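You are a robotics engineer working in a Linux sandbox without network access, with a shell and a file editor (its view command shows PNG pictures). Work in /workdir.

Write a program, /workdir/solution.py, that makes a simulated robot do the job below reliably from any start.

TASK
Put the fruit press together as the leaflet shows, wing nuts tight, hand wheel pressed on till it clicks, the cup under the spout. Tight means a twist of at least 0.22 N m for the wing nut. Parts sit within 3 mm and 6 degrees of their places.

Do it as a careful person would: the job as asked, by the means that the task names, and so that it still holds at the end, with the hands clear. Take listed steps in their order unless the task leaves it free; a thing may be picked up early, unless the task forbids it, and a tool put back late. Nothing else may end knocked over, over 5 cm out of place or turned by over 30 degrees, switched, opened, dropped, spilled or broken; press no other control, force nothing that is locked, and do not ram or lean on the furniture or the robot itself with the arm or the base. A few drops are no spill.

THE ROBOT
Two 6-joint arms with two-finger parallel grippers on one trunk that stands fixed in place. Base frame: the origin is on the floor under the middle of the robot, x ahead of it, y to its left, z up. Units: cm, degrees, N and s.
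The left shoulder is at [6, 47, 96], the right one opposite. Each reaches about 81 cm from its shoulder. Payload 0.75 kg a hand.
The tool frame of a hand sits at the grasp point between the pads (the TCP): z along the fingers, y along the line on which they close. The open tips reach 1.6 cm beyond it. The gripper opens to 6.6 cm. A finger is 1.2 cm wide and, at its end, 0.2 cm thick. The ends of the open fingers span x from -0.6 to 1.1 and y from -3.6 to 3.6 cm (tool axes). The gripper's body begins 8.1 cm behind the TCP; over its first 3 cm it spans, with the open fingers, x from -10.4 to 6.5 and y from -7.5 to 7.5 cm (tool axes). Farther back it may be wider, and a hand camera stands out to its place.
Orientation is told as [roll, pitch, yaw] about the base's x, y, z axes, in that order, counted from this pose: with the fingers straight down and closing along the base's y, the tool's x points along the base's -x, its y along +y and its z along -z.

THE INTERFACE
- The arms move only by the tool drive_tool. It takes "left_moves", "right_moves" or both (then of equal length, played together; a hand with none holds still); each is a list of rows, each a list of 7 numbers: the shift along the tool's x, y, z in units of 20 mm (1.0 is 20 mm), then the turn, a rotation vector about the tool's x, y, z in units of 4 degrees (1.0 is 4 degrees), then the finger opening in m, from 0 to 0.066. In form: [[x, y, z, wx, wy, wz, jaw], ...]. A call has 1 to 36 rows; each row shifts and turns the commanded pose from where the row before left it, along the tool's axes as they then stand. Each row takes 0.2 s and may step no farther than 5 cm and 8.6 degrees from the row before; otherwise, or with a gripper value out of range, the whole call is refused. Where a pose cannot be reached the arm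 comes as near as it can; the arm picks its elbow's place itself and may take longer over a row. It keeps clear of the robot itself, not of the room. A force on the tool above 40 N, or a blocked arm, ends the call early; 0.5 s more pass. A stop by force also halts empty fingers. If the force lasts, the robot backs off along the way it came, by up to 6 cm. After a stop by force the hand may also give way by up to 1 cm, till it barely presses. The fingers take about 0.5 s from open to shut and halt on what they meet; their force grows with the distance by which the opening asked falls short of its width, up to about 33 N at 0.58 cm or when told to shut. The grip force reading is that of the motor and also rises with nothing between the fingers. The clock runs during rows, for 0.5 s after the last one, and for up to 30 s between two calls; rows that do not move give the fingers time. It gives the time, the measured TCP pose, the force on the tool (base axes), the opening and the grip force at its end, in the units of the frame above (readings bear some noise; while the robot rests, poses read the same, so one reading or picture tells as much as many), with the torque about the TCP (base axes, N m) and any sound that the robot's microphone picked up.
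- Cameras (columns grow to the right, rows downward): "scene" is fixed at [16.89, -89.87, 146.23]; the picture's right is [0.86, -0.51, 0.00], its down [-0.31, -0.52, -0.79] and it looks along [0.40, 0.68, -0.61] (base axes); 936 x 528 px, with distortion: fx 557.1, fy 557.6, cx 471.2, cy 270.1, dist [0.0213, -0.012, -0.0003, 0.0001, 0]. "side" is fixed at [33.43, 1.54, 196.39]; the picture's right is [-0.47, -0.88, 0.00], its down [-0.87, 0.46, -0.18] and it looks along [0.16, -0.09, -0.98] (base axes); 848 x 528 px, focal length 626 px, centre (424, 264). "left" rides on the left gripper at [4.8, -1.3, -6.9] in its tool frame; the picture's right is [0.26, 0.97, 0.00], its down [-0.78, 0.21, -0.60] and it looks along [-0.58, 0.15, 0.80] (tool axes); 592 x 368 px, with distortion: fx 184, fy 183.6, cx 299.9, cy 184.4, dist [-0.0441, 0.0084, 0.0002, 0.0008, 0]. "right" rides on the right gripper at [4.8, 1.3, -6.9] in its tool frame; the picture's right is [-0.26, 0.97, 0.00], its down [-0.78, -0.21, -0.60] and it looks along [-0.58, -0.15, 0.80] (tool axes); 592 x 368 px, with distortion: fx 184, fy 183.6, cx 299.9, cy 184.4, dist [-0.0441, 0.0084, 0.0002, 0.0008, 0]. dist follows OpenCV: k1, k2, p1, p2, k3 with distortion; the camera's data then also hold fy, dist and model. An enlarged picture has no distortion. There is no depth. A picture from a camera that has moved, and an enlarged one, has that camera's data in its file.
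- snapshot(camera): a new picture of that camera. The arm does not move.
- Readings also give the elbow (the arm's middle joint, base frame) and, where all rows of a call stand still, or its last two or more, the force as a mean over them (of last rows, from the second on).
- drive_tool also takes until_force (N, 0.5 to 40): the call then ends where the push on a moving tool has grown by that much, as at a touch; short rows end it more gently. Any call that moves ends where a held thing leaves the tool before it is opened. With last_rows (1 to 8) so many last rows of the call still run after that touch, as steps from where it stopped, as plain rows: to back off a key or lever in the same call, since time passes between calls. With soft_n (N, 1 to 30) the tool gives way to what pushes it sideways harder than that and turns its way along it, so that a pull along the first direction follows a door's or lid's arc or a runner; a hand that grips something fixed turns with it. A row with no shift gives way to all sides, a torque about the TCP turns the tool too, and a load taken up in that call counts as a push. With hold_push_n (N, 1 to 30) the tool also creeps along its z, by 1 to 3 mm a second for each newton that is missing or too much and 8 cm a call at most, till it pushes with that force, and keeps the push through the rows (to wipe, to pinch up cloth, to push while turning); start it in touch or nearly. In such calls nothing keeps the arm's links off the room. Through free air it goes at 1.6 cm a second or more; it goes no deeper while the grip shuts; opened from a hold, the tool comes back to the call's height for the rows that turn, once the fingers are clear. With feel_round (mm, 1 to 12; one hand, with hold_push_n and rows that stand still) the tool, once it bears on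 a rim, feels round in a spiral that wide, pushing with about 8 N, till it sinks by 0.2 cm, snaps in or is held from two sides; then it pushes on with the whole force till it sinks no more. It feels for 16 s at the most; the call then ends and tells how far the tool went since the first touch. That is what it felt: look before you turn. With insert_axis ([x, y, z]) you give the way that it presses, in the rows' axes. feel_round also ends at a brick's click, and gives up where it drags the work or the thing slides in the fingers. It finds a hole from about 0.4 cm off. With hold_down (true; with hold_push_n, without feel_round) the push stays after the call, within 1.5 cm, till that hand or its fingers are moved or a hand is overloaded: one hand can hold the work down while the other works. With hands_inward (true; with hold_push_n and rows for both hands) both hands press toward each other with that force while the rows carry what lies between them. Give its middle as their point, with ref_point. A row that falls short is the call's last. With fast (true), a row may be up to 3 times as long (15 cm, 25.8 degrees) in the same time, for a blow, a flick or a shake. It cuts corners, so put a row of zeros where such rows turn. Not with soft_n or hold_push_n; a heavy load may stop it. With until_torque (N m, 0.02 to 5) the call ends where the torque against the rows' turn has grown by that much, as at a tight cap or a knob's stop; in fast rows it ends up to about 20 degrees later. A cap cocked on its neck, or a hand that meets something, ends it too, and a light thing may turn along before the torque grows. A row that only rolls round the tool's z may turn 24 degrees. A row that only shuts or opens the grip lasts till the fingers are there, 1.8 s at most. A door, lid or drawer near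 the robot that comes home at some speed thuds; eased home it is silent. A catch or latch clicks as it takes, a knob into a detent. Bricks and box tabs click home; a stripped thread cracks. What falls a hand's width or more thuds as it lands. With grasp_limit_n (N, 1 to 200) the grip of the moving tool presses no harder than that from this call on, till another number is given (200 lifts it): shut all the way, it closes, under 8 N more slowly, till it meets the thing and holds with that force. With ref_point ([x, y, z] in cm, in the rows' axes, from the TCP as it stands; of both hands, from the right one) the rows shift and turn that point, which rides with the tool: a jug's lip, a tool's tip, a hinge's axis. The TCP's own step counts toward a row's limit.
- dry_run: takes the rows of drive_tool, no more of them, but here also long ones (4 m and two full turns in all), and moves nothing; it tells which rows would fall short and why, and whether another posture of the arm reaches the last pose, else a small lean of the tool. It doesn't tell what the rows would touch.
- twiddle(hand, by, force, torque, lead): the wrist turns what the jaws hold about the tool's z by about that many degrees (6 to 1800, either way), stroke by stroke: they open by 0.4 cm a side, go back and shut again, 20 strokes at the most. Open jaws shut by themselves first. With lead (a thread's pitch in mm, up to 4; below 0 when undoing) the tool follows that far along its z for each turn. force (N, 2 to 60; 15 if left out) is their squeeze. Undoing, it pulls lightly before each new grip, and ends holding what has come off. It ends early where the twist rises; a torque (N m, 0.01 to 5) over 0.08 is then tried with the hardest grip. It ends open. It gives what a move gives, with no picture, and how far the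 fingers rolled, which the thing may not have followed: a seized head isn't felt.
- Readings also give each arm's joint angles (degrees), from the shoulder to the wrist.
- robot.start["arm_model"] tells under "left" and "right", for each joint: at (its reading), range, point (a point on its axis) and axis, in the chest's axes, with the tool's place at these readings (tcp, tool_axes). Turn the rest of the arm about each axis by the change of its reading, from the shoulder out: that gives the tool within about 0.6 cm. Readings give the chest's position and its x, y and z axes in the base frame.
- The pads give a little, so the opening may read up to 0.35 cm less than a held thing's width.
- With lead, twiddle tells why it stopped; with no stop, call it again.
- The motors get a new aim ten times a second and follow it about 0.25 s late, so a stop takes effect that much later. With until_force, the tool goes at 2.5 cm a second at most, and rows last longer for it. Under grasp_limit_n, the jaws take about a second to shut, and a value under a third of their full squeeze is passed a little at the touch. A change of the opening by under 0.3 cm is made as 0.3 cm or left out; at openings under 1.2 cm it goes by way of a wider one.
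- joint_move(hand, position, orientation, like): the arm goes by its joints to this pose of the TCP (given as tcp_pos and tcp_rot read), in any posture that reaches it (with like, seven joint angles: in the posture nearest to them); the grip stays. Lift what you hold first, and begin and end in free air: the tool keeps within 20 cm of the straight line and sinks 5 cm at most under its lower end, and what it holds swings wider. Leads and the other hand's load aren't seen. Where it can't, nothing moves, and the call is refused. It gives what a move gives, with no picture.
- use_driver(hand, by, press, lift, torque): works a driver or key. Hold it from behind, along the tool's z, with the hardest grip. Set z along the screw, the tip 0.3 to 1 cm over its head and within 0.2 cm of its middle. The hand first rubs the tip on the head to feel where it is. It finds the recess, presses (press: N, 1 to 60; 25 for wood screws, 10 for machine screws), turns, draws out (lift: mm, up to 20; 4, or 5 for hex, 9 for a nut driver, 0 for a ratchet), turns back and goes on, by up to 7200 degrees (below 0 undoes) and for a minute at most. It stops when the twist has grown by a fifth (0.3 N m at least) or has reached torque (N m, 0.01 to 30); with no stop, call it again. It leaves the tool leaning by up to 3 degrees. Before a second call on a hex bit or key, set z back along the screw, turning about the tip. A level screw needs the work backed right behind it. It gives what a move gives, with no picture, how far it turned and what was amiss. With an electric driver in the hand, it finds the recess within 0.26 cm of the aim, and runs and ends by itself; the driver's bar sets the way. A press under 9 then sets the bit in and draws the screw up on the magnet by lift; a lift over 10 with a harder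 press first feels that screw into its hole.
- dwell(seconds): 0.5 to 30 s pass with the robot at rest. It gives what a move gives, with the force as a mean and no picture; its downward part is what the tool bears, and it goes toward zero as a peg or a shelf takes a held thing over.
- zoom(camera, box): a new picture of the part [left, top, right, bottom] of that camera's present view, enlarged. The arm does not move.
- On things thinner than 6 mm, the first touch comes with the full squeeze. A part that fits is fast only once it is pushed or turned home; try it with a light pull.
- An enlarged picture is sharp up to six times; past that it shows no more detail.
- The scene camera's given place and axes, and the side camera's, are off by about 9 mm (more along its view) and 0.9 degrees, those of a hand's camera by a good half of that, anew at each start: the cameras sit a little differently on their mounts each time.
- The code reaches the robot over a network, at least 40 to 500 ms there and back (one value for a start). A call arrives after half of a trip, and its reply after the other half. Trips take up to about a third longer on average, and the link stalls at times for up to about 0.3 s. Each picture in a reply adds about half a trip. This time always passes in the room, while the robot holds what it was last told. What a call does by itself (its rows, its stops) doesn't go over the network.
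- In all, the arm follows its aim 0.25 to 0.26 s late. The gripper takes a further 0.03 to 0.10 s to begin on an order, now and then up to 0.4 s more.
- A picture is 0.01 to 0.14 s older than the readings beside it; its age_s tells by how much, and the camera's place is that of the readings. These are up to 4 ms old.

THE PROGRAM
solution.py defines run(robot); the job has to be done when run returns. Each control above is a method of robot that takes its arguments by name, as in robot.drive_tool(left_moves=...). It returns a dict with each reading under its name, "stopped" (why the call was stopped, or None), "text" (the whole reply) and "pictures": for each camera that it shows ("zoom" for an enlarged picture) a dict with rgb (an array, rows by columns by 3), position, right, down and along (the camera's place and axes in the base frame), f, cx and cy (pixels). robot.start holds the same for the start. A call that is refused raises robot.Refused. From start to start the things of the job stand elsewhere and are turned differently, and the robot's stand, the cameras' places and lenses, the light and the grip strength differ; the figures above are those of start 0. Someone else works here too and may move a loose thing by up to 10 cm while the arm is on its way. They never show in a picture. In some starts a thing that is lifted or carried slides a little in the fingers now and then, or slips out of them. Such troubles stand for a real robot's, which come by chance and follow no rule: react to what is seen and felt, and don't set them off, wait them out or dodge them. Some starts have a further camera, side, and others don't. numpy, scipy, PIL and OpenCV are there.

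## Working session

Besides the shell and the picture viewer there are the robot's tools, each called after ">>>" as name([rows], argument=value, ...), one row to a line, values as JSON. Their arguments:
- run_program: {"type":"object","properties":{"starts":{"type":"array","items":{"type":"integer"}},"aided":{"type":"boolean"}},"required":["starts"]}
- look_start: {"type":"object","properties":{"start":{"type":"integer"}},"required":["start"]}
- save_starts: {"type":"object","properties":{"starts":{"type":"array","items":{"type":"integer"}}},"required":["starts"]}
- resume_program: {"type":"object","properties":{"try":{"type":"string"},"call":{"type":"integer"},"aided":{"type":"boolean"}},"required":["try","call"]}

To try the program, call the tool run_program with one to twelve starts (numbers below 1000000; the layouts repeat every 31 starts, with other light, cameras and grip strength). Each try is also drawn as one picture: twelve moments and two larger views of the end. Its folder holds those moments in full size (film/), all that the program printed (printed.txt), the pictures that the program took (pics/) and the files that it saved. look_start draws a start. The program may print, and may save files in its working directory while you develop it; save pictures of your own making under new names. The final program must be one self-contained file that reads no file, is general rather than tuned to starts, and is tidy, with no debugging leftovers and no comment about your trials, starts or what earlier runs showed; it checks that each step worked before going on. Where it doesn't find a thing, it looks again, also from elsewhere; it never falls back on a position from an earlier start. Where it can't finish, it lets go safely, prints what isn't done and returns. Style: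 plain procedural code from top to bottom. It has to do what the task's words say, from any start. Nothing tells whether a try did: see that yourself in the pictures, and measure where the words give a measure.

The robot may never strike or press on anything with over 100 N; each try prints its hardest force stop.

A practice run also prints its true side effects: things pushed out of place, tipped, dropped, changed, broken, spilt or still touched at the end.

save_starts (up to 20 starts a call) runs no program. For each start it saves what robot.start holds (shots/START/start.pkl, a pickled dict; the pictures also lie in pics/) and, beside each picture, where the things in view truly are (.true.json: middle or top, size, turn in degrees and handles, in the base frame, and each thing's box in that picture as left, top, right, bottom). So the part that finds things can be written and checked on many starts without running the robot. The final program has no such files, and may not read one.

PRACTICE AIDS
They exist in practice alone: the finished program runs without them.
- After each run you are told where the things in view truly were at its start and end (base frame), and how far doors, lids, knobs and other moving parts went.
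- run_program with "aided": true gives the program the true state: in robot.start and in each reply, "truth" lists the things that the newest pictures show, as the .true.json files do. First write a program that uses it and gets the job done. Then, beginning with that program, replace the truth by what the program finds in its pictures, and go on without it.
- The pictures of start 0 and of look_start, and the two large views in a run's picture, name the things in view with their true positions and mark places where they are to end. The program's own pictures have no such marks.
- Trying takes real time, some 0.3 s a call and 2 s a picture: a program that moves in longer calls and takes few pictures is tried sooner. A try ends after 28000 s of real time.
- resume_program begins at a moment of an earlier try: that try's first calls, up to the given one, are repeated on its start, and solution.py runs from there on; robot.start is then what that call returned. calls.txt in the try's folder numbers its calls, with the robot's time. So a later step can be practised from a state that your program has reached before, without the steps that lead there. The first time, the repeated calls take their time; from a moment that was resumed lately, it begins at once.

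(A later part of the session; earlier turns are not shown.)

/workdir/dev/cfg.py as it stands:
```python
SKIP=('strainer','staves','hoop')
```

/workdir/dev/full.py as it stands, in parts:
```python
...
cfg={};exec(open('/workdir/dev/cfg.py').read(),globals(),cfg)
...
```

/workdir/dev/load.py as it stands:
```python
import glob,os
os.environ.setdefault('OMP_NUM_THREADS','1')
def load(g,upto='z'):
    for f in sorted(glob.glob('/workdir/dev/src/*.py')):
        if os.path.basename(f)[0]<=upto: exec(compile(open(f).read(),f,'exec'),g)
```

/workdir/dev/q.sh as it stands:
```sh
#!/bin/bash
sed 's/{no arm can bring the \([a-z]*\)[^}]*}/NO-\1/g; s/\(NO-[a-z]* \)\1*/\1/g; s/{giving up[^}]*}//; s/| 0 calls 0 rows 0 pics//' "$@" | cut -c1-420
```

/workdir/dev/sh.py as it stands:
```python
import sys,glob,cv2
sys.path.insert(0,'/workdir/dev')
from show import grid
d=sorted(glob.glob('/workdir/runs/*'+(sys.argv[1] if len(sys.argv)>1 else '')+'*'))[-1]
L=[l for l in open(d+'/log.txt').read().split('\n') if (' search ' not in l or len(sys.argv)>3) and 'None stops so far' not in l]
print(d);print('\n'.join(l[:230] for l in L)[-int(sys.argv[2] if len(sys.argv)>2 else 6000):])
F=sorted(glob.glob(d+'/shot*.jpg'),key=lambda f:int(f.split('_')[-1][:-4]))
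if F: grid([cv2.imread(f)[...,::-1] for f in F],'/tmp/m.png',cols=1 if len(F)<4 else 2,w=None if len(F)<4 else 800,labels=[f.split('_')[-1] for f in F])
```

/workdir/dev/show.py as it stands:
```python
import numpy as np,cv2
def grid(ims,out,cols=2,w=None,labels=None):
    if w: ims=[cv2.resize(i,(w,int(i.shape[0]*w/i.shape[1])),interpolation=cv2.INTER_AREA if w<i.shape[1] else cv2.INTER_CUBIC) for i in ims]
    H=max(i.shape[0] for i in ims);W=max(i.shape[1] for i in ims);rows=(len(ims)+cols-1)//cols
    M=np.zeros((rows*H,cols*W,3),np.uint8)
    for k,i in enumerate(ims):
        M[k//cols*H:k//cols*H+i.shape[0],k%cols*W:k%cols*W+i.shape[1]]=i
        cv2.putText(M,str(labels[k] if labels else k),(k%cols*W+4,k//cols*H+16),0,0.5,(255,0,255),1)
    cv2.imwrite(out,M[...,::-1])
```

```bash
cd /workdir/dev; python sh.py 047_start24 7000; python sh.py 047_start30 9000; ./q.sh /tmp/p1.txt
```

```text
/workdir/runs/047_start24
ve_tool None stops so far: 5, the hardest at 49 N
[645]   held 5.18 [-0.09 -0.02 -0.02  0.18 -0.49  0.1 ]
[646] TEXT drive_tool None stops so far: 5, the hardest at 49 N
[648] TEXT drive_tool None stops so far: 5, the hardest at 49 N
[649] TEXT drive_tool None stops so far: 5, the hardest at 49 N
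[650] TEXT drive_tool None stops so far: 5, the hardest at 49 N
[652] TEXT drive_tool None stops so far: 5, the hardest at 49 N
[653] TEXT drive_tool None stops so far: 5, the hardest at 49 N
[654] TEXT drive_tool None stops so far: 5, the hardest at 49 N
[656] TEXT drive_tool None stops so far: 5, the hardest at 49 N
[657] TEXT drive_tool None stops so far: 5, the hardest at 49 N
[657]   lower [-0.28  0.03  0.03] [-5.8, 11.0, 5.3]
[658] TEXT drive_tool None stops so far: 5, the hardest at 49 N
[659] TEXT drive_tool None stops so far: 5, the hardest at 49 N
[660] TEXT drive_tool None stops so far: 5, the hardest at 49 N
[661] TEXT drive_tool None stops so far: 5, the hardest at 49 N
[664]   inspect cup [-11.95  -0.1    0.28] lean 0.9 truth[38.1 -0.1 76.2] est[38.63  0.19 76.2 ]
[664] SAY trying again: the cup sits askew
[666] MOVE cup left 24w^ cost 2.1 [38.61  0.17] direct idx 3 open 6.6 6.6
[667] TEXT drive_tool None stops so far: 5, the hardest at 49 N
[668] TEXT drive_tool None stops so far: 5, the hardest at 49 N
[669] TEXT drive_tool None stops so far: 5, the hardest at 49 N
[670] TEXT drive_tool None stops so far: 5, the hardest at 49 N
[672] TEXT drive_tool None stops so far: 5, the hardest at 49 N
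[673] TEXT drive_tool None stops so far: 5, the hardest at 49 N
[675] TEXT drive_tool None stops so far: 5, the hardest at 49 N
[676] TEXT drive_tool None stops so far: 5, the hardest at 49 N
[677] TEXT drive_tool None stops so far: 5, the hardest at 49 N
[677]   held 5.14 [-0.14  0.03 -0.1  -0.04 -0.17  0.2 ]
[678] TEXT drive_tool None stops so far: 5, the hardest at 49 N
[680] TEXT drive_tool None stops so far: 5, the hardest at 49 N
[681] TEXT drive_tool None stops so far: 5, the hardest at 49 N
[682] TEXT drive_tool None stops so far: 5, the hardest at 49 N
[683] SAY trying again: the cup sits badly in the fingers
[683]   PUT ASIDE
[684] TEXT drive_tool None stops so far: 5, the hardest at 49 N
[685] TEXT drive_tool None stops so far: 5, the hardest at 49 N
[686] TEXT drive_tool None stops so far: 5, the hardest at 49 N
[687] TEXT drive_tool None stops so far: 5, the hardest at 49 N
[689] TEXT drive_tool None stops so far: 5, the hardest at 49 N
[690] TEXT drive_tool None stops so far: 5, the hardest at 49 N
[691] TEXT drive_tool None stops so far: 5, the hardest at 49 N
[692] TEXT drive_tool None stops so far: 5, the hardest at 49 N
[692]   lower [-0.12 -0.02 -0.1 ] [-5.8, 5.9, 10.3]
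[693] TEXT drive_tool None stops so far: 5, the hardest at 49 N
[694] TEXT drive_tool None stops so far: 5, the hardest at 49 N
[695] TEXT drive_tool None stops so far: 5, the hardest at 49 N
[696] TEXT drive_tool None stops so far: 5, the hardest at 49 N
[698] MOVE cup left 24w^ cost 1.6 [37.05 24.  ] direct idx 3 open 6.6 6.6
[699] TEXT drive_tool None stops so far: 5, the hardest at 49 N
[700] TEXT drive_tool None stops so far: 5, the hardest at 49 N
[701] TEXT drive_tool None stops so far: 5, the hardest at 49 N
[702] TEXT drive_tool None stops so far: 5, the hardest at 49 N
[704] TEXT drive_tool None stops so far: 5, the hardest at 49 N
[705] TEXT drive_tool None stops so far: 5, the hardest at 49 N
[706] TEXT drive_tool None stops so far: 5, the hardest at 49 N
[708] TEXT drive_tool None stops so far: 5, the hardest at 49 N
[709] TEXT drive_tool None stops so far: 5, the hardest at 49 N
[710] TEXT drive_tool None stops so far: 5, the hardest at 49 N
[710]   held 5.18 [-0.07  0.02 -0.1  -0.1  -0.05  0.14]
[711] TEXT drive_tool None stops so far: 5, the hardest at 49 N
[713] TEXT drive_tool None stops so far: 5, the hardest at 49 N
[714] TEXT drive_tool None stops so far: 5, the hardest at 49 N
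[715] TEXT drive_tool None stops so far: 5, the hardest at 49 N
[716] TEXT drive_tool None stops so far: 5, the hardest at 49 N
[718] TEXT drive_tool None stops so far: 5, the hardest at 49 N
[719] TEXT drive_tool None stops so far: 5, the hardest at 49 N
[720] TEXT drive_tool None stops so far: 5, the hardest at 49 N
[721] TEXT drive_tool None stops so far: 5, the hardest at 49 N
[723] TEXT drive_tool None stops so far: 5, the hardest at 49 N
[724] TEXT drive_tool None stops so far: 5, the hardest at 49 N
[724]   lower [-0.28  0.5  -0.03] [-2.9, 5.5, 3.3]
[725] TEXT drive_tool None stops so far: 5, the hardest at 49 N
[726] TEXT drive_tool None stops so far: 5, the hardest at 49 N
[727] TEXT drive_tool None stops so far: 5, the hardest at 49 N
[728] TEXT drive_tool None stops so far: 5, the hardest at 49 N
[731]   inspect cup [-11.92  -0.49   0.29] lean 0.2 truth[38.1 -0.5 76.2] est[38.62 -0.18 76.21]
[731] SAY trying again: the cup sits askew
[733] MOVE cup left 24w^ cost 1.9 [38.62 -0.18] direct idx 3 open 6.6 6.6
[734] TEXT drive_tool None stops so far: 5, the hardest at 49 N
[735] TEXT drive_tool None stops so far: 5, the hardest at 49 N
[736] TEXT drive_tool None stops so far: 5, the hardest at 49 N
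[737] TEXT drive_tool None stops so far: 5, the hardest at 49 N
[739] TEXT drive_tool None stops so far: 5, the hardest at 49 N
[740] TEXT drive_tool None stops so far: 5, the hardest at 49 N
[742] TEXT drive_tool None stops so far: 5, the hardest at 49 N
[743] TEXT drive_tool None stops so far: 5, the hardest at 49 N
[744] TEXT drive_tool None stops so far: 5, the hardest at 49 N
[745] TEXT drive_tool None stops so far: 5, the hardest at 49 N
[745]   held 5.18 [-0.02  0.12 -0.14 -0.35 -0.01  0.09]
[746] TEXT drive_tool None stops so far: 5, the hardest at 49 N
[748] TEXT drive_tool None stops so far: 5, the hardest at 49 N
[749] TEXT drive_tool None stops so far: 5, the hardest at 49 N
[750] TEXT drive_tool None stops so far: 5, the hardest at 49 N
[752] TEXT drive_tool None stops so far: 5, the hardest at 49 N
[753] TEXT drive_tool None stops so far: 5, the hardest at 49 N
[754] TEXT drive_tool None stops so far: 5, the hardest at 49 N
[755] TEXT drive_tool None stops so far: 5, the hardest at 49 N
[757] TEXT drive_tool None stops so far: 5, the hardest at 49 N
[758] TEXT drive_tool None stops so far: 5, the hardest at 49 N
[758]   lower [-0.24  0.34  0.01] [-5.8, 9.1, 4.7]
[759] TEXT drive_tool None stops so far: 5, the hardest at 49 N
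[760] TEXT drive_tool None stops so far: 5, the hardest at 49 N
[761] TEXT drive_tool None stops so far: 5, the hardest at 49 N
[762] TEXT drive_tool None stops so far: 5, the hardest at 49 N
[765]   inspect cup [-11.94  -0.38   0.28] lean 0.3 truth[38.1 -0.4 76.2] est[38.59 -0.05 76.21]
[765] SAY trying again: the cup sits askew
[765] SAY giving up: the cup could not be put in its place; not done: the cup
[766] TEXT drive_tool None stops so far: 5, the hardest at 49 N
[767] TEXT drive_tool None stops so far: 5, the hardest at 49 N
[767] END real 2067 cpu 108

/workdir/runs/047_start30
[24]   misfit right base 350 q0.39 s1.4 [ 0.05 -0.01  0.15  0.1  -0.07 -0.09]
[26]   misfit side rack 350 q0.47 s0.2 [ 0.01  0.01 -0.03 -0.02  0.01 -0.01]
[26]   misfit right rack 350 q0.44 s0.9 [ 0.02  0.01  0.07  0.13 -0.08 -0.04]
[26]   misfit right rack 350 q0.46 s0.4 [-0.02  0.01  0.02  0.04 -0.05  0.05]
[26]   misfit right rack 350 q0.44 s0.5 [ 0.02  0.01  0.04  0.05 -0.   -0.07]
[26]   misfit right rack 316 q0.38 s2.0 [ 0.17  0.04  0.06  0.02 -0.13 -0.36]
[26]   misfit left rack 350 q0.48 s1.9 [ 0.01  0.16  0.04 -0.04 -0.07 -0.07]
[26]   misfit left rack 350 q0.37 s1.5 [-0.08 -0.01  0.03 -0.05 -0.    0.07]
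[26]   misfit left rack 350 q0.35 s3.2 [-0.18  0.09  0.07 -0.01 -0.01  0.19]
[28]   misfit right rack 350 q0.48 s1.5 [-0.01 -0.05  0.1  -0.09  0.05  0.  ]
[28]   misfit left rack 350 q0.44 s1.5 [ 0.09 -0.   -0.01 -0.02 -0.05  0.08]
[31]   misfit side yoke 350 q0.43 s0.1 [-0.   -0.    0.    0.01 -0.01  0.  ]
[31]   misfit right yoke 350 q0.40 s1.5 [-0.03  0.01  0.1   0.09 -0.1   0.03]
[31]   misfit right yoke 350 q0.42 s2.2 [-0.12  0.04  0.18  0.15  0.06  0.08]
[31]   misfit right yoke 350 q0.50 s1.0 [-0.06  0.02  0.06  0.06  0.04  0.05]
[33]   misfit left wheel 350 q0.49 s0.2 [-0.    0.   -0.01  0.01  0.   -0.  ]
[33]   misfit left wheel 350 q0.47 s1.5 [ 0.03  0.01 -0.1   0.06 -0.01  0.02]
[33]   misfit left wheel 350 q0.46 s1.2 [ 0.04 -0.01 -0.05  0.04  0.    0.03]
[38]   misfit side strainer 275 q0.39 s6.7 [-0.04  0.38  0.07  0.06  0.06  0.49]
[40]   misfit right cup 344 q0.47 s0.3 [ 0.   -0.01  0.    0.01 -0.    0.02]
[45]   misfit side nut 125 q0.24 s2.1 [ 0.01  0.04  0.04  0.03 -0.03  0.21]
[49]   misfit right sleeve 108 q0.50 s0.2 [-0.   -0.   -0.    0.    0.   -0.04]
[49]   base [50.43 -0.35 73.98] -1 
[49]   leaflet [70.6   6.37 74.  ] -4 
[49]   rack [45.11 27.78 73.98] -88 
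[49]   stave [44.19 38.86 74.8 ] -88 
[49]   stave [44.4  33.66 74.8 ] -88 
[49]   stave [44.6  28.47 74.8 ] -88 
[49]   stave [44.8  23.27 74.8 ] -88 
[49]   stave [45.01 18.08 74.8 ] -88 
[49]   rack [ 42.92 -33.32  74.01] -92 
[49]   stave [ 42.92 -22.35  74.82] -91 
[49]   stave [ 42.84 -27.55  74.81] -91 
[49]   stave [ 42.75 -32.75  74.81] -91 
[49]   stave [ 42.66 -37.94  74.81] -91 
[49]   stave [ 42.58 -43.14  74.8 ] -91 
[49]   yoke [59.93 36.97 73.99] -108 
[49]   wheel [ 28.66 -39.91  74.02] -147 
[49]   hoop [ 57.6  -33.41  73.98] 102 
[49]   strainer [33.87 53.86 74.02] 39 
[49]   cup [31.59 13.52 73.99] -62 
[49]   nut [ 31.93 -23.44  74.86] 166 
[49]   nut [62.28 16.76 74.88] -94 
[49]   sleeve [38.58 -8.95 73.99] 116 
[49]   sleeve [ 46.36 -15.38  74.  ] -46 
[49] lost []
[49] == CHECKPOINT 1 survey real 200 cpu 68
[51] MOVE sleeve left 24 cost 1.1 [38.58 -8.95] direct idx 27 open 4.0 4.0
[61]   held 1.88 [-0.17  0.22  0.01 -0.04 -0.5   0.18]
[74]   peck True [-0.02  0.01 -7.7 ]
[75]   lower [-0.09  0.14  0.01] [0.0, 0.9, 7.9]
[82]   inspect sleeve [-0.05  9.68 11.85] lean 0.1 truth[50.   9.7 88.8] est[50.56  9.46 88.8 ]
[82] == CHECKPOINT 2 install real 268 cpu 70
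[85]   misfit side stave 118 q0.38 s1.7 [ 0.18 -0.31 -0.01  0.23 -0.04  2.68]
[85]   misfit side stave 118 q0.49 s4.5 [ 0.78 -2.51 -0.03  1.11 -0.38 -3.22]
[85]   LOSE stave [44.6  28.47 74.8 ]
[87]   LOCATE stave True [43.62 16.51 74.5 ]
[87] MOVE sleeve right 12 cost 1.1 [ 46.42 -15.31] direct idx 4 open 4.0 4.0
[100]   held 1.84 [-0.04 -0.03  0.06  0.11 -0.2   0.25]
[113]   peck True [ 0.01 -0.02 -7.81]
[114]   lower [ 0.01 -0.05 -0.04] [-0.1, 1.1, 8.1]
[120]   inspect sleeve [ 0.02 -9.8  11.67] lean 0.3 truth[50.  -9.9 88.8] est[ 50.34 -10.02  88.68]
[120] == CHECKPOINT 3 install real 348 cpu 74
[122] MOVE yoke left 42 cost 1.8 [59.95 37.05] direct idx 1 open 3.66 3.66
[135]   held 1.4 [ 0.11  0.05 -0.09 -0.09  0.01 -0.25]
[153]   peck True [ 0.07  0.03 -1.76]
[154]   lower [-0.1   0.26 -0.15] [2.2, -0.7, 3.5]
[161]   inspect yoke [-0.01 -0.1  15.68] lean 0.2 truth[50.   0.  94.9] est[50.48 -0.3  94.96]
[161] == CHECKPOINT 4 install real 442 cpu 77
[165]   misfit scene stave 59 q0.19 s0.1 [-0.   -0.    0.    0.    0.    0.01]
[165] MOVE nut right 90w cost 10.1 [ 32.   -23.32] relay [30.07  3.84] idx 0 open 5.0 5.0
[170]   misfit right nut 115 q0.00 s0.0 [0. 0. 0. 0. 0. 0.]
[170]   misfit right nut 115 q0.00 s0.0 [0. 0. 0. 0. 0. 0.]
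[171]   misfit scene nut 46 q0.28 s3.3 [0.57 1.58 0.02 0.03 0.08 5.37]
[171]   misfit scene nut 46 q0.28 s2.3 [0.57 1.59 0.01 0.06 0.25 5.28]
[171]   LOSE nut [ 32.   -23.32  74.86]
[171] SAY trying again: the nut is not where it was
[177]   LOCATE nut True [ 29.52 -29.23  74.84]
[177] MOVE nut right 90w cost 10.2 [ 29.52 -29.23] relay [30.07  3.84] idx 0 open 5.0 5.0
[188]   held 3.44 [-0.18 -0.01 -0.04 -0.1  -0.46  0.03]
[198]   lower [-0.02  0.04  0.09] [-4.7, -8.7, 5.3]
[204]   inspect nut [-20.35   3.85   0.92] lean 89.8 
[207] MOVE nut left 90w cost 3.7 [30.15  3.9 ] direct idx 0 open 5.0 5.0
[221]   LOSE nut [30.15  3.89 74.93]
[221] SAY trying again: the fingers missed the nut
[227]   LOCATE nut True [29.98  4.15 74.84]
[227] MOVE nut left 90w cost 3.8 [29.98  4.15] direct idx 0 open 5.0 5.0
[238]   held 3.44 [ 0.   -0.    0.03 -0.12 -0.06  0.02]
[241] TEXT drive_tool stopped in row 22 (left hand): the held thing left the tool; the commanded pose is now the measured one heard: thud | stopped in row 22 (left hand): the held thing left the tool; the commanded pose is now the
[241]   LOSE nut [ 38.01 -10.08 104.32]
[241] SAY trying again: the nut slipped out of the fingers
[247]   misfit scene nut 122 q0.40 s0.2 [ 0.13 -0.14  0.   -0.   -0.   -0.86]
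[247]   LOCATE nut True [ 29.7  -10.47  74.84]
[247] MOVE nut right 90w cost 10.3 [ 29.7  -10.47] relay [30.05  3.84] idx 0 open 5.0 5.0
[253]   misfit right nut 114 q0.42 s1.1 [ 0.16 -0.1  -0.04 -0.15 -0.25 -0.19]
[253]   misfit right nut 114 q0.44 s0.7 [ 0.08 -0.14  0.02  0.28  0.07 -3.19]
[254]   misfit scene nut 108 q0.35 s0.5 [-0.03 -0.19 -0.   -0.1  -0.09 -1.11]
[254]   misfit scene nut 108 q0.46 s0.4 [-0.03 -0.02  0.01 -0.49 -0.05  0.5 ]
[254]   LOSE nut [ 29.7  -10.47  74.84]
[254] SAY trying again: the nut is not where it was
[261]   misfit scene nut 113 q0.40 s0.5 [-0.13  0.19  0.   -0.    0.    3.69]
[261]   LOCATE nut True [ 29.7  -10.74  74.84]
[261] MOVE nut right 90w cost 10.2 [ 29.7  -10.74] relay [30.05  3.84] idx 0 open 5.0 5.0
[265]   misfit right nut 115 q0.42 s1.1 [ 0.03  0.07  0.    0.09 -0.01 -0.03]
[265]   misfit right nut 115 q0.45 s1.1 [-0.01  0.06 -0.14 -0.25  0.23 -1.59]
[266]   misfit scene nut 103 q0.44 s1.2 [ 0.01  0.43  0.01 -0.16  0.11  4.33]
[266]   misfit scene nut 103 q0.40 s0.7 [ 0.04  0.29  0.02 -0.48 -0.29  2.49]
[266]   LOSE nut [ 29.62 -10.93  74.84]
[266] SAY trying again: the nut is not where it was
[273]   misfit scene nut 100 q0.42 s0.2 [-0.01  0.27  0.   -0.   -0.    1.28]
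[273]   LOCATE nut True [ 29.63 -10.89  74.84]
[273] MOVE nut right 90w cost 10.2 [ 29.63 -10.89] relay [30.05  3.84] idx 0 open 5.0 5.0
[277]   misfit right nut 115 q0.43 s0.5 [ 0.02  0.01  0.    0.04 -0.03 -0.08]
[277]   misfit right nut 115 q0.44 s0.3 [ 0.02  0.01 -0.    0.33  0.07 -0.06]
[282]   misfit right nut 114 q0.43 s3.1 [ 0.04 -0.22  0.07 -0.42 -0.25 -0.27]
[282]   misfit right nut 114 q0.41 s0.6 [ 0.04 -0.23 -0.03  0.44  0.06 -0.59]
[283]   misfit scene nut 52 q0.38 s0.3 [ 0.07 -0.12 -0.   -0.03  0.04  0.08]
[283]   misfit scene nut 52 q0.40 s0.2 [ 0.07 -0.12 -0.   -0.12  0.06  0.15]
[283]   LOSE nut [ 29.63 -10.56  74.85]
[283] SAY trying again: the nut is not where it was
[289]   misfit right nut 114 q0.41 s0.4 [-0.06 -0.02 -0.03  0.03  0.02 -0.37]
[290]   misfit right nut 114 q0.42 s0.3 [ 0.02  0.03  0.02  0.   -0.01  0.7 ]
[291]   LOCATE nut True [ 29.71 -10.8   74.84]
[291] MOVE nut right 90w cost 10.2 [ 29.71 -10.8 ] relay [30.05  3.84] idx 0 open 5.0 5.0
[296]   misfit right nut 114 q0.42 s2.0 [-0.12 -0.07 -0.02 -0.14  0.27 -0.18]
[296]   misfit right nut 114 q0.44 s0.4 [-0.12 -0.08  0.01  0.29  0.04 -0.18]
[301]   misfit right nut 114 q0.40 s4.3 [ 0.09 -0.29  0.2  -0.63 -0.52 -0.39]
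[301]   misfit right nut 114 q0.39 s0.8 [ 0.08 -0.28 -0.    0.62  0.04 -1.07]
[302]   misfit scene nut 54 q0.44 s0.3 [ 0.09 -0.12 -0.    0.02  0.04 -0.28]
[302]   misfit scene nut 54 q0.42 s0.2 [ 0.08 -0.11  0.   -0.03  0.05  0.13]
[302]   LOSE nut [ 29.63 -10.55  74.85]
[302] SAY trying again: the nut is not where it was
[302] SAY giving up: the nut could not be put in its place; not done: the left wing nut, the right wing nut, the hand wheel, the cup
[303] END real 756 cpu 133

1 [50.  5.]  27 s 
2 [55. -5.] sta:r50w:10  53 s 
3 [50. -5.] sle:l50:7> nut:r100w:11>  38 s 
4 [ 50. -10.] sta:l0:7> nut:r90w:11>  50 s 
5 [50. -5.] sta:l0:7> nut:l90w^:10>  46 s 
6 [ 60. -10.] str:l12:5> sta:r50w:11 sta:r66w:10 sta:l0:7> sta:l0:6> sta:l0:8>  47 s 
8 [ 55. -10.] str:l0:4> sta:l0:6>  38 s 
9 [55.  0.]  64 s 
11 [45.  0.] nut:r80w:12> nut:l70w:12>  69 s 
13 [55.  0.] sle:r45:13>! nut:r70w^:12>! nut:r110w^:14> NO-cup   134 s 
14 [ 50. -10.] nut:r111w^:18>  80 s 
15 [50. -5.] sta:l0:7> nut:l114w:17>!  110 s 
16 [50. -5.] nut:l90w:17>! sta:l0:7>  115 s 
17 [60.  5.] sta:l66w:13  49 s 
18 [ 45. -10.]  42 s 
20 [ 50. -10.] sta:l0:7> nut:r90w:13>  80 s 
21 [ 45. -10.] nut:l107w:17>!  135 s 
22 [50.  0.]  43 s 
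23 [50. -5.] sta:l0:7> nut:r80w^:13>  70 s 
25 [ 55. -10.] str:l0:4> sta:l0:5>  52 s 
26 [60. -5.] sta:r58w:13 nut:r110w:13> nut:l118w:13>  63 s 
27 [ 55. -10.] str:l0:5> sta:l0:7> sta:l12:6> nut:l62w:13>  57 s 
28 [55.  0.]  70 s 
29 [ 50. -10.] sta:l0:7> sle:l0:5> nut:r90w^:11>  50 s 
30 [50.  0.] nut:r90w:11> nut:l70w^:12>  62 s 
```

```bash
cd /workdir/dev; sed -i "s/'left joints allow','right joints allow')/'left joints allow','right joints allow','stops so far')/" harness.py; sed -i "s/if ' search ' not in l or len(sys.argv)>3\]/if (' search ' not in l or len(sys.argv)>3) and 'None stops so far' not in l]/" sh.py; grep -v "None stops so far\| search " /workdir/runs/047_start24/log.txt | awk '/CHECKPOINT 4/{f=1} f' | cut -c1-420 | head -62
```

```text
[153] == CHECKPOINT 4 install real 450 cpu 74
[155] MOVE nut left 90w cost 4.6 [36.97 35.74] direct idx 0 open 5.0 5.0
[166]   held 3.48 [ 0.15 -0.11  0.    0.08  0.35  0.09]
[181]   peck True [-0.03 -0.03  0.04]
[182]   lower [-0.04 -0.02  0.04] [-4.4, 5.7, 3.7]
[184]   thread True
[191]   inspect nut [-0.01  9.82 19.9 ] lean 0.5 
[191] == CHECKPOINT 5 install real 541 cpu 76
[317]   inspect nut [-0.    9.81 19.17] lean 0.3 
[317]   swings 201:-0.11o 180:0.05o 159:0.09o 138:0.05o 117:0.11o 96:0.13o 75:0.14o 201:-0.12o 180:0.12/1.22 159:0.09/1.22 138:0.08/1.18 117:0.10/1.18 96:0.17/1.18 75:0.12/1.18 201:-0.10o 180:0.07/1.18 159:0.13/1.18 138:0.07/1.18 117:0.12/1.18 96:0.14/1.18 75:0.09/1.18 201:-0.09o 180:0.14/1.07 159:0.14/1.07 138:0.07/1.07 117:0.16/1.07 96:0.14/1.07 75:0.08/1.07 201:-0.06o 180:0.17/1.07 159:0.11/1.07 138:0.09/1.07 117:
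[317] == CHECKPOINT 6 tighten real 941 cpu 78
[319] MOVE nut right 90w cost 3.5 [ 51.07 -34.14] direct idx 0 open 5.0 5.0
[331]   held 3.48 [-0.04 -0.    0.01 -0.02 -0.03  0.  ]
[345]   peck True [-0.04 -0.01 -0.01]
[346]   lower [-0.06 -0.01 -0.01] [-1.0, 0.2, 4.8]
[348]   thread True
[355]   inspect nut [-0.02 -9.78 19.89] lean 0.7 
[355] == CHECKPOINT 7 install real 1033 cpu 80
[394] TEXT drive_tool stopped in row 4 (right hand): the held thing left the tool; the commanded pose is now the measured one stopped in row 4 (right hand): the held thing left the tool; the commanded pose is now the measured one
[396] TEXT drive_tool stopped in row 5 (right hand): the force on the tool passed its limit at 40 N (the readings are from after the stop); the commanded pose is now the measured one stops so far: 1, the hardest at 40 N | stopped in row 5 (right hand): the force on the tool passed its limit at 40 N (the readings are from after the stop); the commanded pose is now the measured one
[397] TEXT drive_tool stopped in row 4 (right hand): the force on the tool passed its limit at 44 N (the readings are from after the stop); the commanded pose is now the measured one stops so far: 2, the hardest at 44 N | stopped in row 4 (right hand): the force on the tool passed its limit at 44 N (the readings are from after the stop); the commanded pose is now the measured one
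[398] TEXT drive_tool stopped in row 3 (right hand): the force on the tool passed its limit at 46 N (the readings are from after the stop); the commanded pose is now the measured one stops so far: 3, the hardest at 46 N | stopped in row 3 (right hand): the force on the tool passed its limit at 46 N (the readings are from after the stop); the commanded pose is now the measured one
[399] TEXT drive_tool stopped in row 3 (right hand): the force on the tool passed its limit at 49 N (the readings are from after the stop); the commanded pose is now the measured one stops so far: 4, the hardest at 49 N | stopped in row 3 (right hand): the force on the tool passed its limit at 49 N (the readings are from after the stop); the commanded pose is now the measured one
[432] TEXT drive_tool stopped in row 5 (right hand): the force on the tool passed its limit at 40 N (the readings are from after the stop); the commanded pose is now the measured one stops so far: 5, the hardest at 49 N | stopped in row 5 (right hand): the force on the tool passed its limit at 40 N (the readings are from after the stop); the commanded pose is now the measured one
[486]   inspect nut [-0.01 -9.77 19.19] lean 0.5 
[486]   swings 286:-0.12o 265:0.12o 244:0.07o 222:0.03o 201:0.06o 180:0.11o 158:0.08o 286:-0.09o 265:0.13/1.18 244:0.09/1.18 222:0.08/1.18 201:0.11/1.18 180:0.17/1.18 158:0.14/1.18 286:-0.08o 265:0.12/1.18 244:0.10/1.18 222:0.05/1.18 201:0.13/1.18 180:0.14/1.18 158:0.16/1.18 286:-0.07o 265:0.18/1.07 244:0.15/1.07 222:0.06/1.07 201:0.05/1.07 180:0.10/1.07 158:0.10/1.07 286:-0.09o 265:0.13/1.07 244:0.21/1.07 222:-0.02/
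[486] == CHECKPOINT 8 tighten real 1474 cpu 82
[488] MOVE wheel right 42 cost 1.6 [ 34.01 -50.07] direct idx 3 open 4.6 4.6
[501]   held 2.48 [ 0.08  0.02 -0.11 -0.1   0.13 -0.28]
[518]   peck True [-0.01  0.01 -0.56]
[519]   lower [-0.1   0.01 -0.23] [3.3, 6.1, 5.0]
[527] TEXT drive_tool None heard: snap | stops so far: 5, the hardest at 49 N
[528]   click True
[535]   inspect wheel [ 0.05 -0.05 25.01] lean 0.2 
[535] == CHECKPOINT 9 install real 1621 cpu 84
[537] MOVE cup left 24w^ cost 1.8 [34.15 22.18] direct idx 3 open 6.6 6.6
[549]   held 5.11 [ 0.07  0.02 -0.05  0.09 -0.01 -0.35]
[561]   lower [-0.25  0.32  0.05] [-5.3, 10.3, 4.9]
[568]   inspect cup [-11.98  -0.28   0.28] lean 0.6 truth[38.  -0.3 76.2] est[38.63 -0.08 76.2 ]
[568] SAY trying again: the cup sits askew
[570] MOVE cup left 24w^ cost 2.0 [38.62 -0.08] direct idx 3 open 6.6 6.6
[581]   held 4.96 [ 0.01  0.02 -0.1  -0.1  -0.11 -0.05]
[594]   lower [-0.21  0.27 -0.05] [-5.8, 10.2, 4.7]
[601]   inspect cup [-11.99  -0.32   0.29] lean 0.3 truth[38.  -0.3 76.2] est[38.6  -0.08 76.21]
[601] SAY trying again: the cup sits askew
[603] MOVE cup left 24w^ cost 2.0 [38.6  -0.08] direct idx 3 open 6.6 6.6
[613]   held 5.14 [-0.05  0.1  -0.03 -0.28 -0.27  0.3 ]
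[625]   lower [-0.25  0.33  0.05] [-5.6, 10.5, 3.4]
[632]   inspect cup [-11.92  -0.36   0.29] lean 0.4 truth[38.1 -0.3 76.2] est[38.66 -0.09 76.22]
[632] SAY trying again: the cup sits askew
[634] MOVE cup left 24w^ cost 2.0 [38.65 -0.09] direct idx 3 open 6.6 6.6
[645]   held 5.18 [-0.09 -0.02 -0.02  0.18 -0.49  0.1 ]
[657]   lower [-0.28  0.03  0.03] [-5.8, 11.0, 5.3]
[664]   inspect cup [-11.95  -0.1    0.28] lean 0.9 truth[38.1 -0.1 76.2] est[38.63  0.19 76.2 ]
[664] SAY trying again: the cup sits askew
[666] MOVE cup left 24w^ cost 2.1 [38.61  0.17] direct idx 3 open 6.6 6.6
[677]   held 5.14 [-0.14  0.03 -0.1  -0.04 -0.17  0.2 ]
[683] SAY trying again: the cup sits badly in the fingers
[683]   PUT ASIDE
[692]   lower [-0.12 -0.02 -0.1 ] [-5.8, 5.9, 10.3]
[698] MOVE cup left 24w^ cost 1.6 [37.05 24.  ] direct idx 3 open 6.6 6.6
[710]   held 5.18 [-0.07  0.02 -0.1  -0.1  -0.05  0.14]
```

```bash
cd /workdir/dev
ls /workdir/runs/047_start30/bad | tail -30
```

```text
164_scene_stave.jpg
170_right_nut.jpg
171_scene_nut.jpg
17_left_rack.jpg
19_left_wheel.jpg
21_left_rack.jpg
21_left_wheel.jpg
23_left_rack.jpg
23_left_wheel.jpg
246_scene_nut.jpg
253_right_nut.jpg
254_scene_nut.jpg
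260_scene_nut.jpg
265_right_nut.jpg
266_scene_nut.jpg
272_scene_nut.jpg
277_right_nut.jpg
282_right_nut.jpg
283_scene_nut.jpg
289_right_nut.jpg
290_right_nut.jpg
296_right_nut.jpg
301_right_nut.jpg
302_scene_nut.jpg
38_side_strainer.jpg
45_side_nut.jpg
6_side_rack.jpg
6_side_yoke.jpg
85_side_stave.jpg
8_right_rack.jpg
```

```bash
cd /workdir; ls; ls dev dev/src; wc -l dev/src/*.py; cat dev/cfg.py
```

```text
dev
mont.py
ortho.py
pics
runs
shots
solution.py
start0
stats.py
dev:
__pycache__
b_patch.py
b_solids_old.py
cam.py
cfg.py
cols.py
cover.py
dbg.py
exp1.py
exp10.py
exp11.py
exp12.py
exp13.py
exp14.py
exp15.py
exp16.py
exp17.py
exp18.py
exp2.py
exp3.py
exp4.py
exp5.py
exp6.py
exp7.py
exp8.py
exp9.py
exp_util.py
fitfing.py
full.py
harness.py
kin.py
lay_a.pkl
lay_b.pkl
layouts.py
load.py
m2.pkl
m3.pkl
meas1.py
meas2.py
meas3.py
meas4.py
meas5.py
mock.py
modelfit.py
models0.py
q.sh
sh.py
show.py
src
src_v1
t_mf.py
t_nut.py
t_nutfit.py
t_plan.py
t_pock.py
t_search.py
t_why.py
tri.py
vis0.py
why.py

dev/src:
a_math.py
b_solids.py
c_kinematics.py
d_parts.py
e_state.py
f_vision.py
g_search.py
h_plan.py
i_motion.py
j_look.py
k_handle.py
l_fasten.py
m_job.py
   92 dev/src/a_math.py
  160 dev/src/b_solids.py
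   63 dev/src/c_kinematics.py
  108 dev/src/d_parts.py
  129 dev/src/e_state.py
  151 dev/src/f_vision.py
   96 dev/src/g_search.py
  399 dev/src/h_plan.py
  153 dev/src/i_motion.py
  178 dev/src/j_look.py
  206 dev/src/k_handle.py
  127 dev/src/l_fasten.py
  113 dev/src/m_job.py
 1975 total
SKIP=('strainer','staves','hoop')
```

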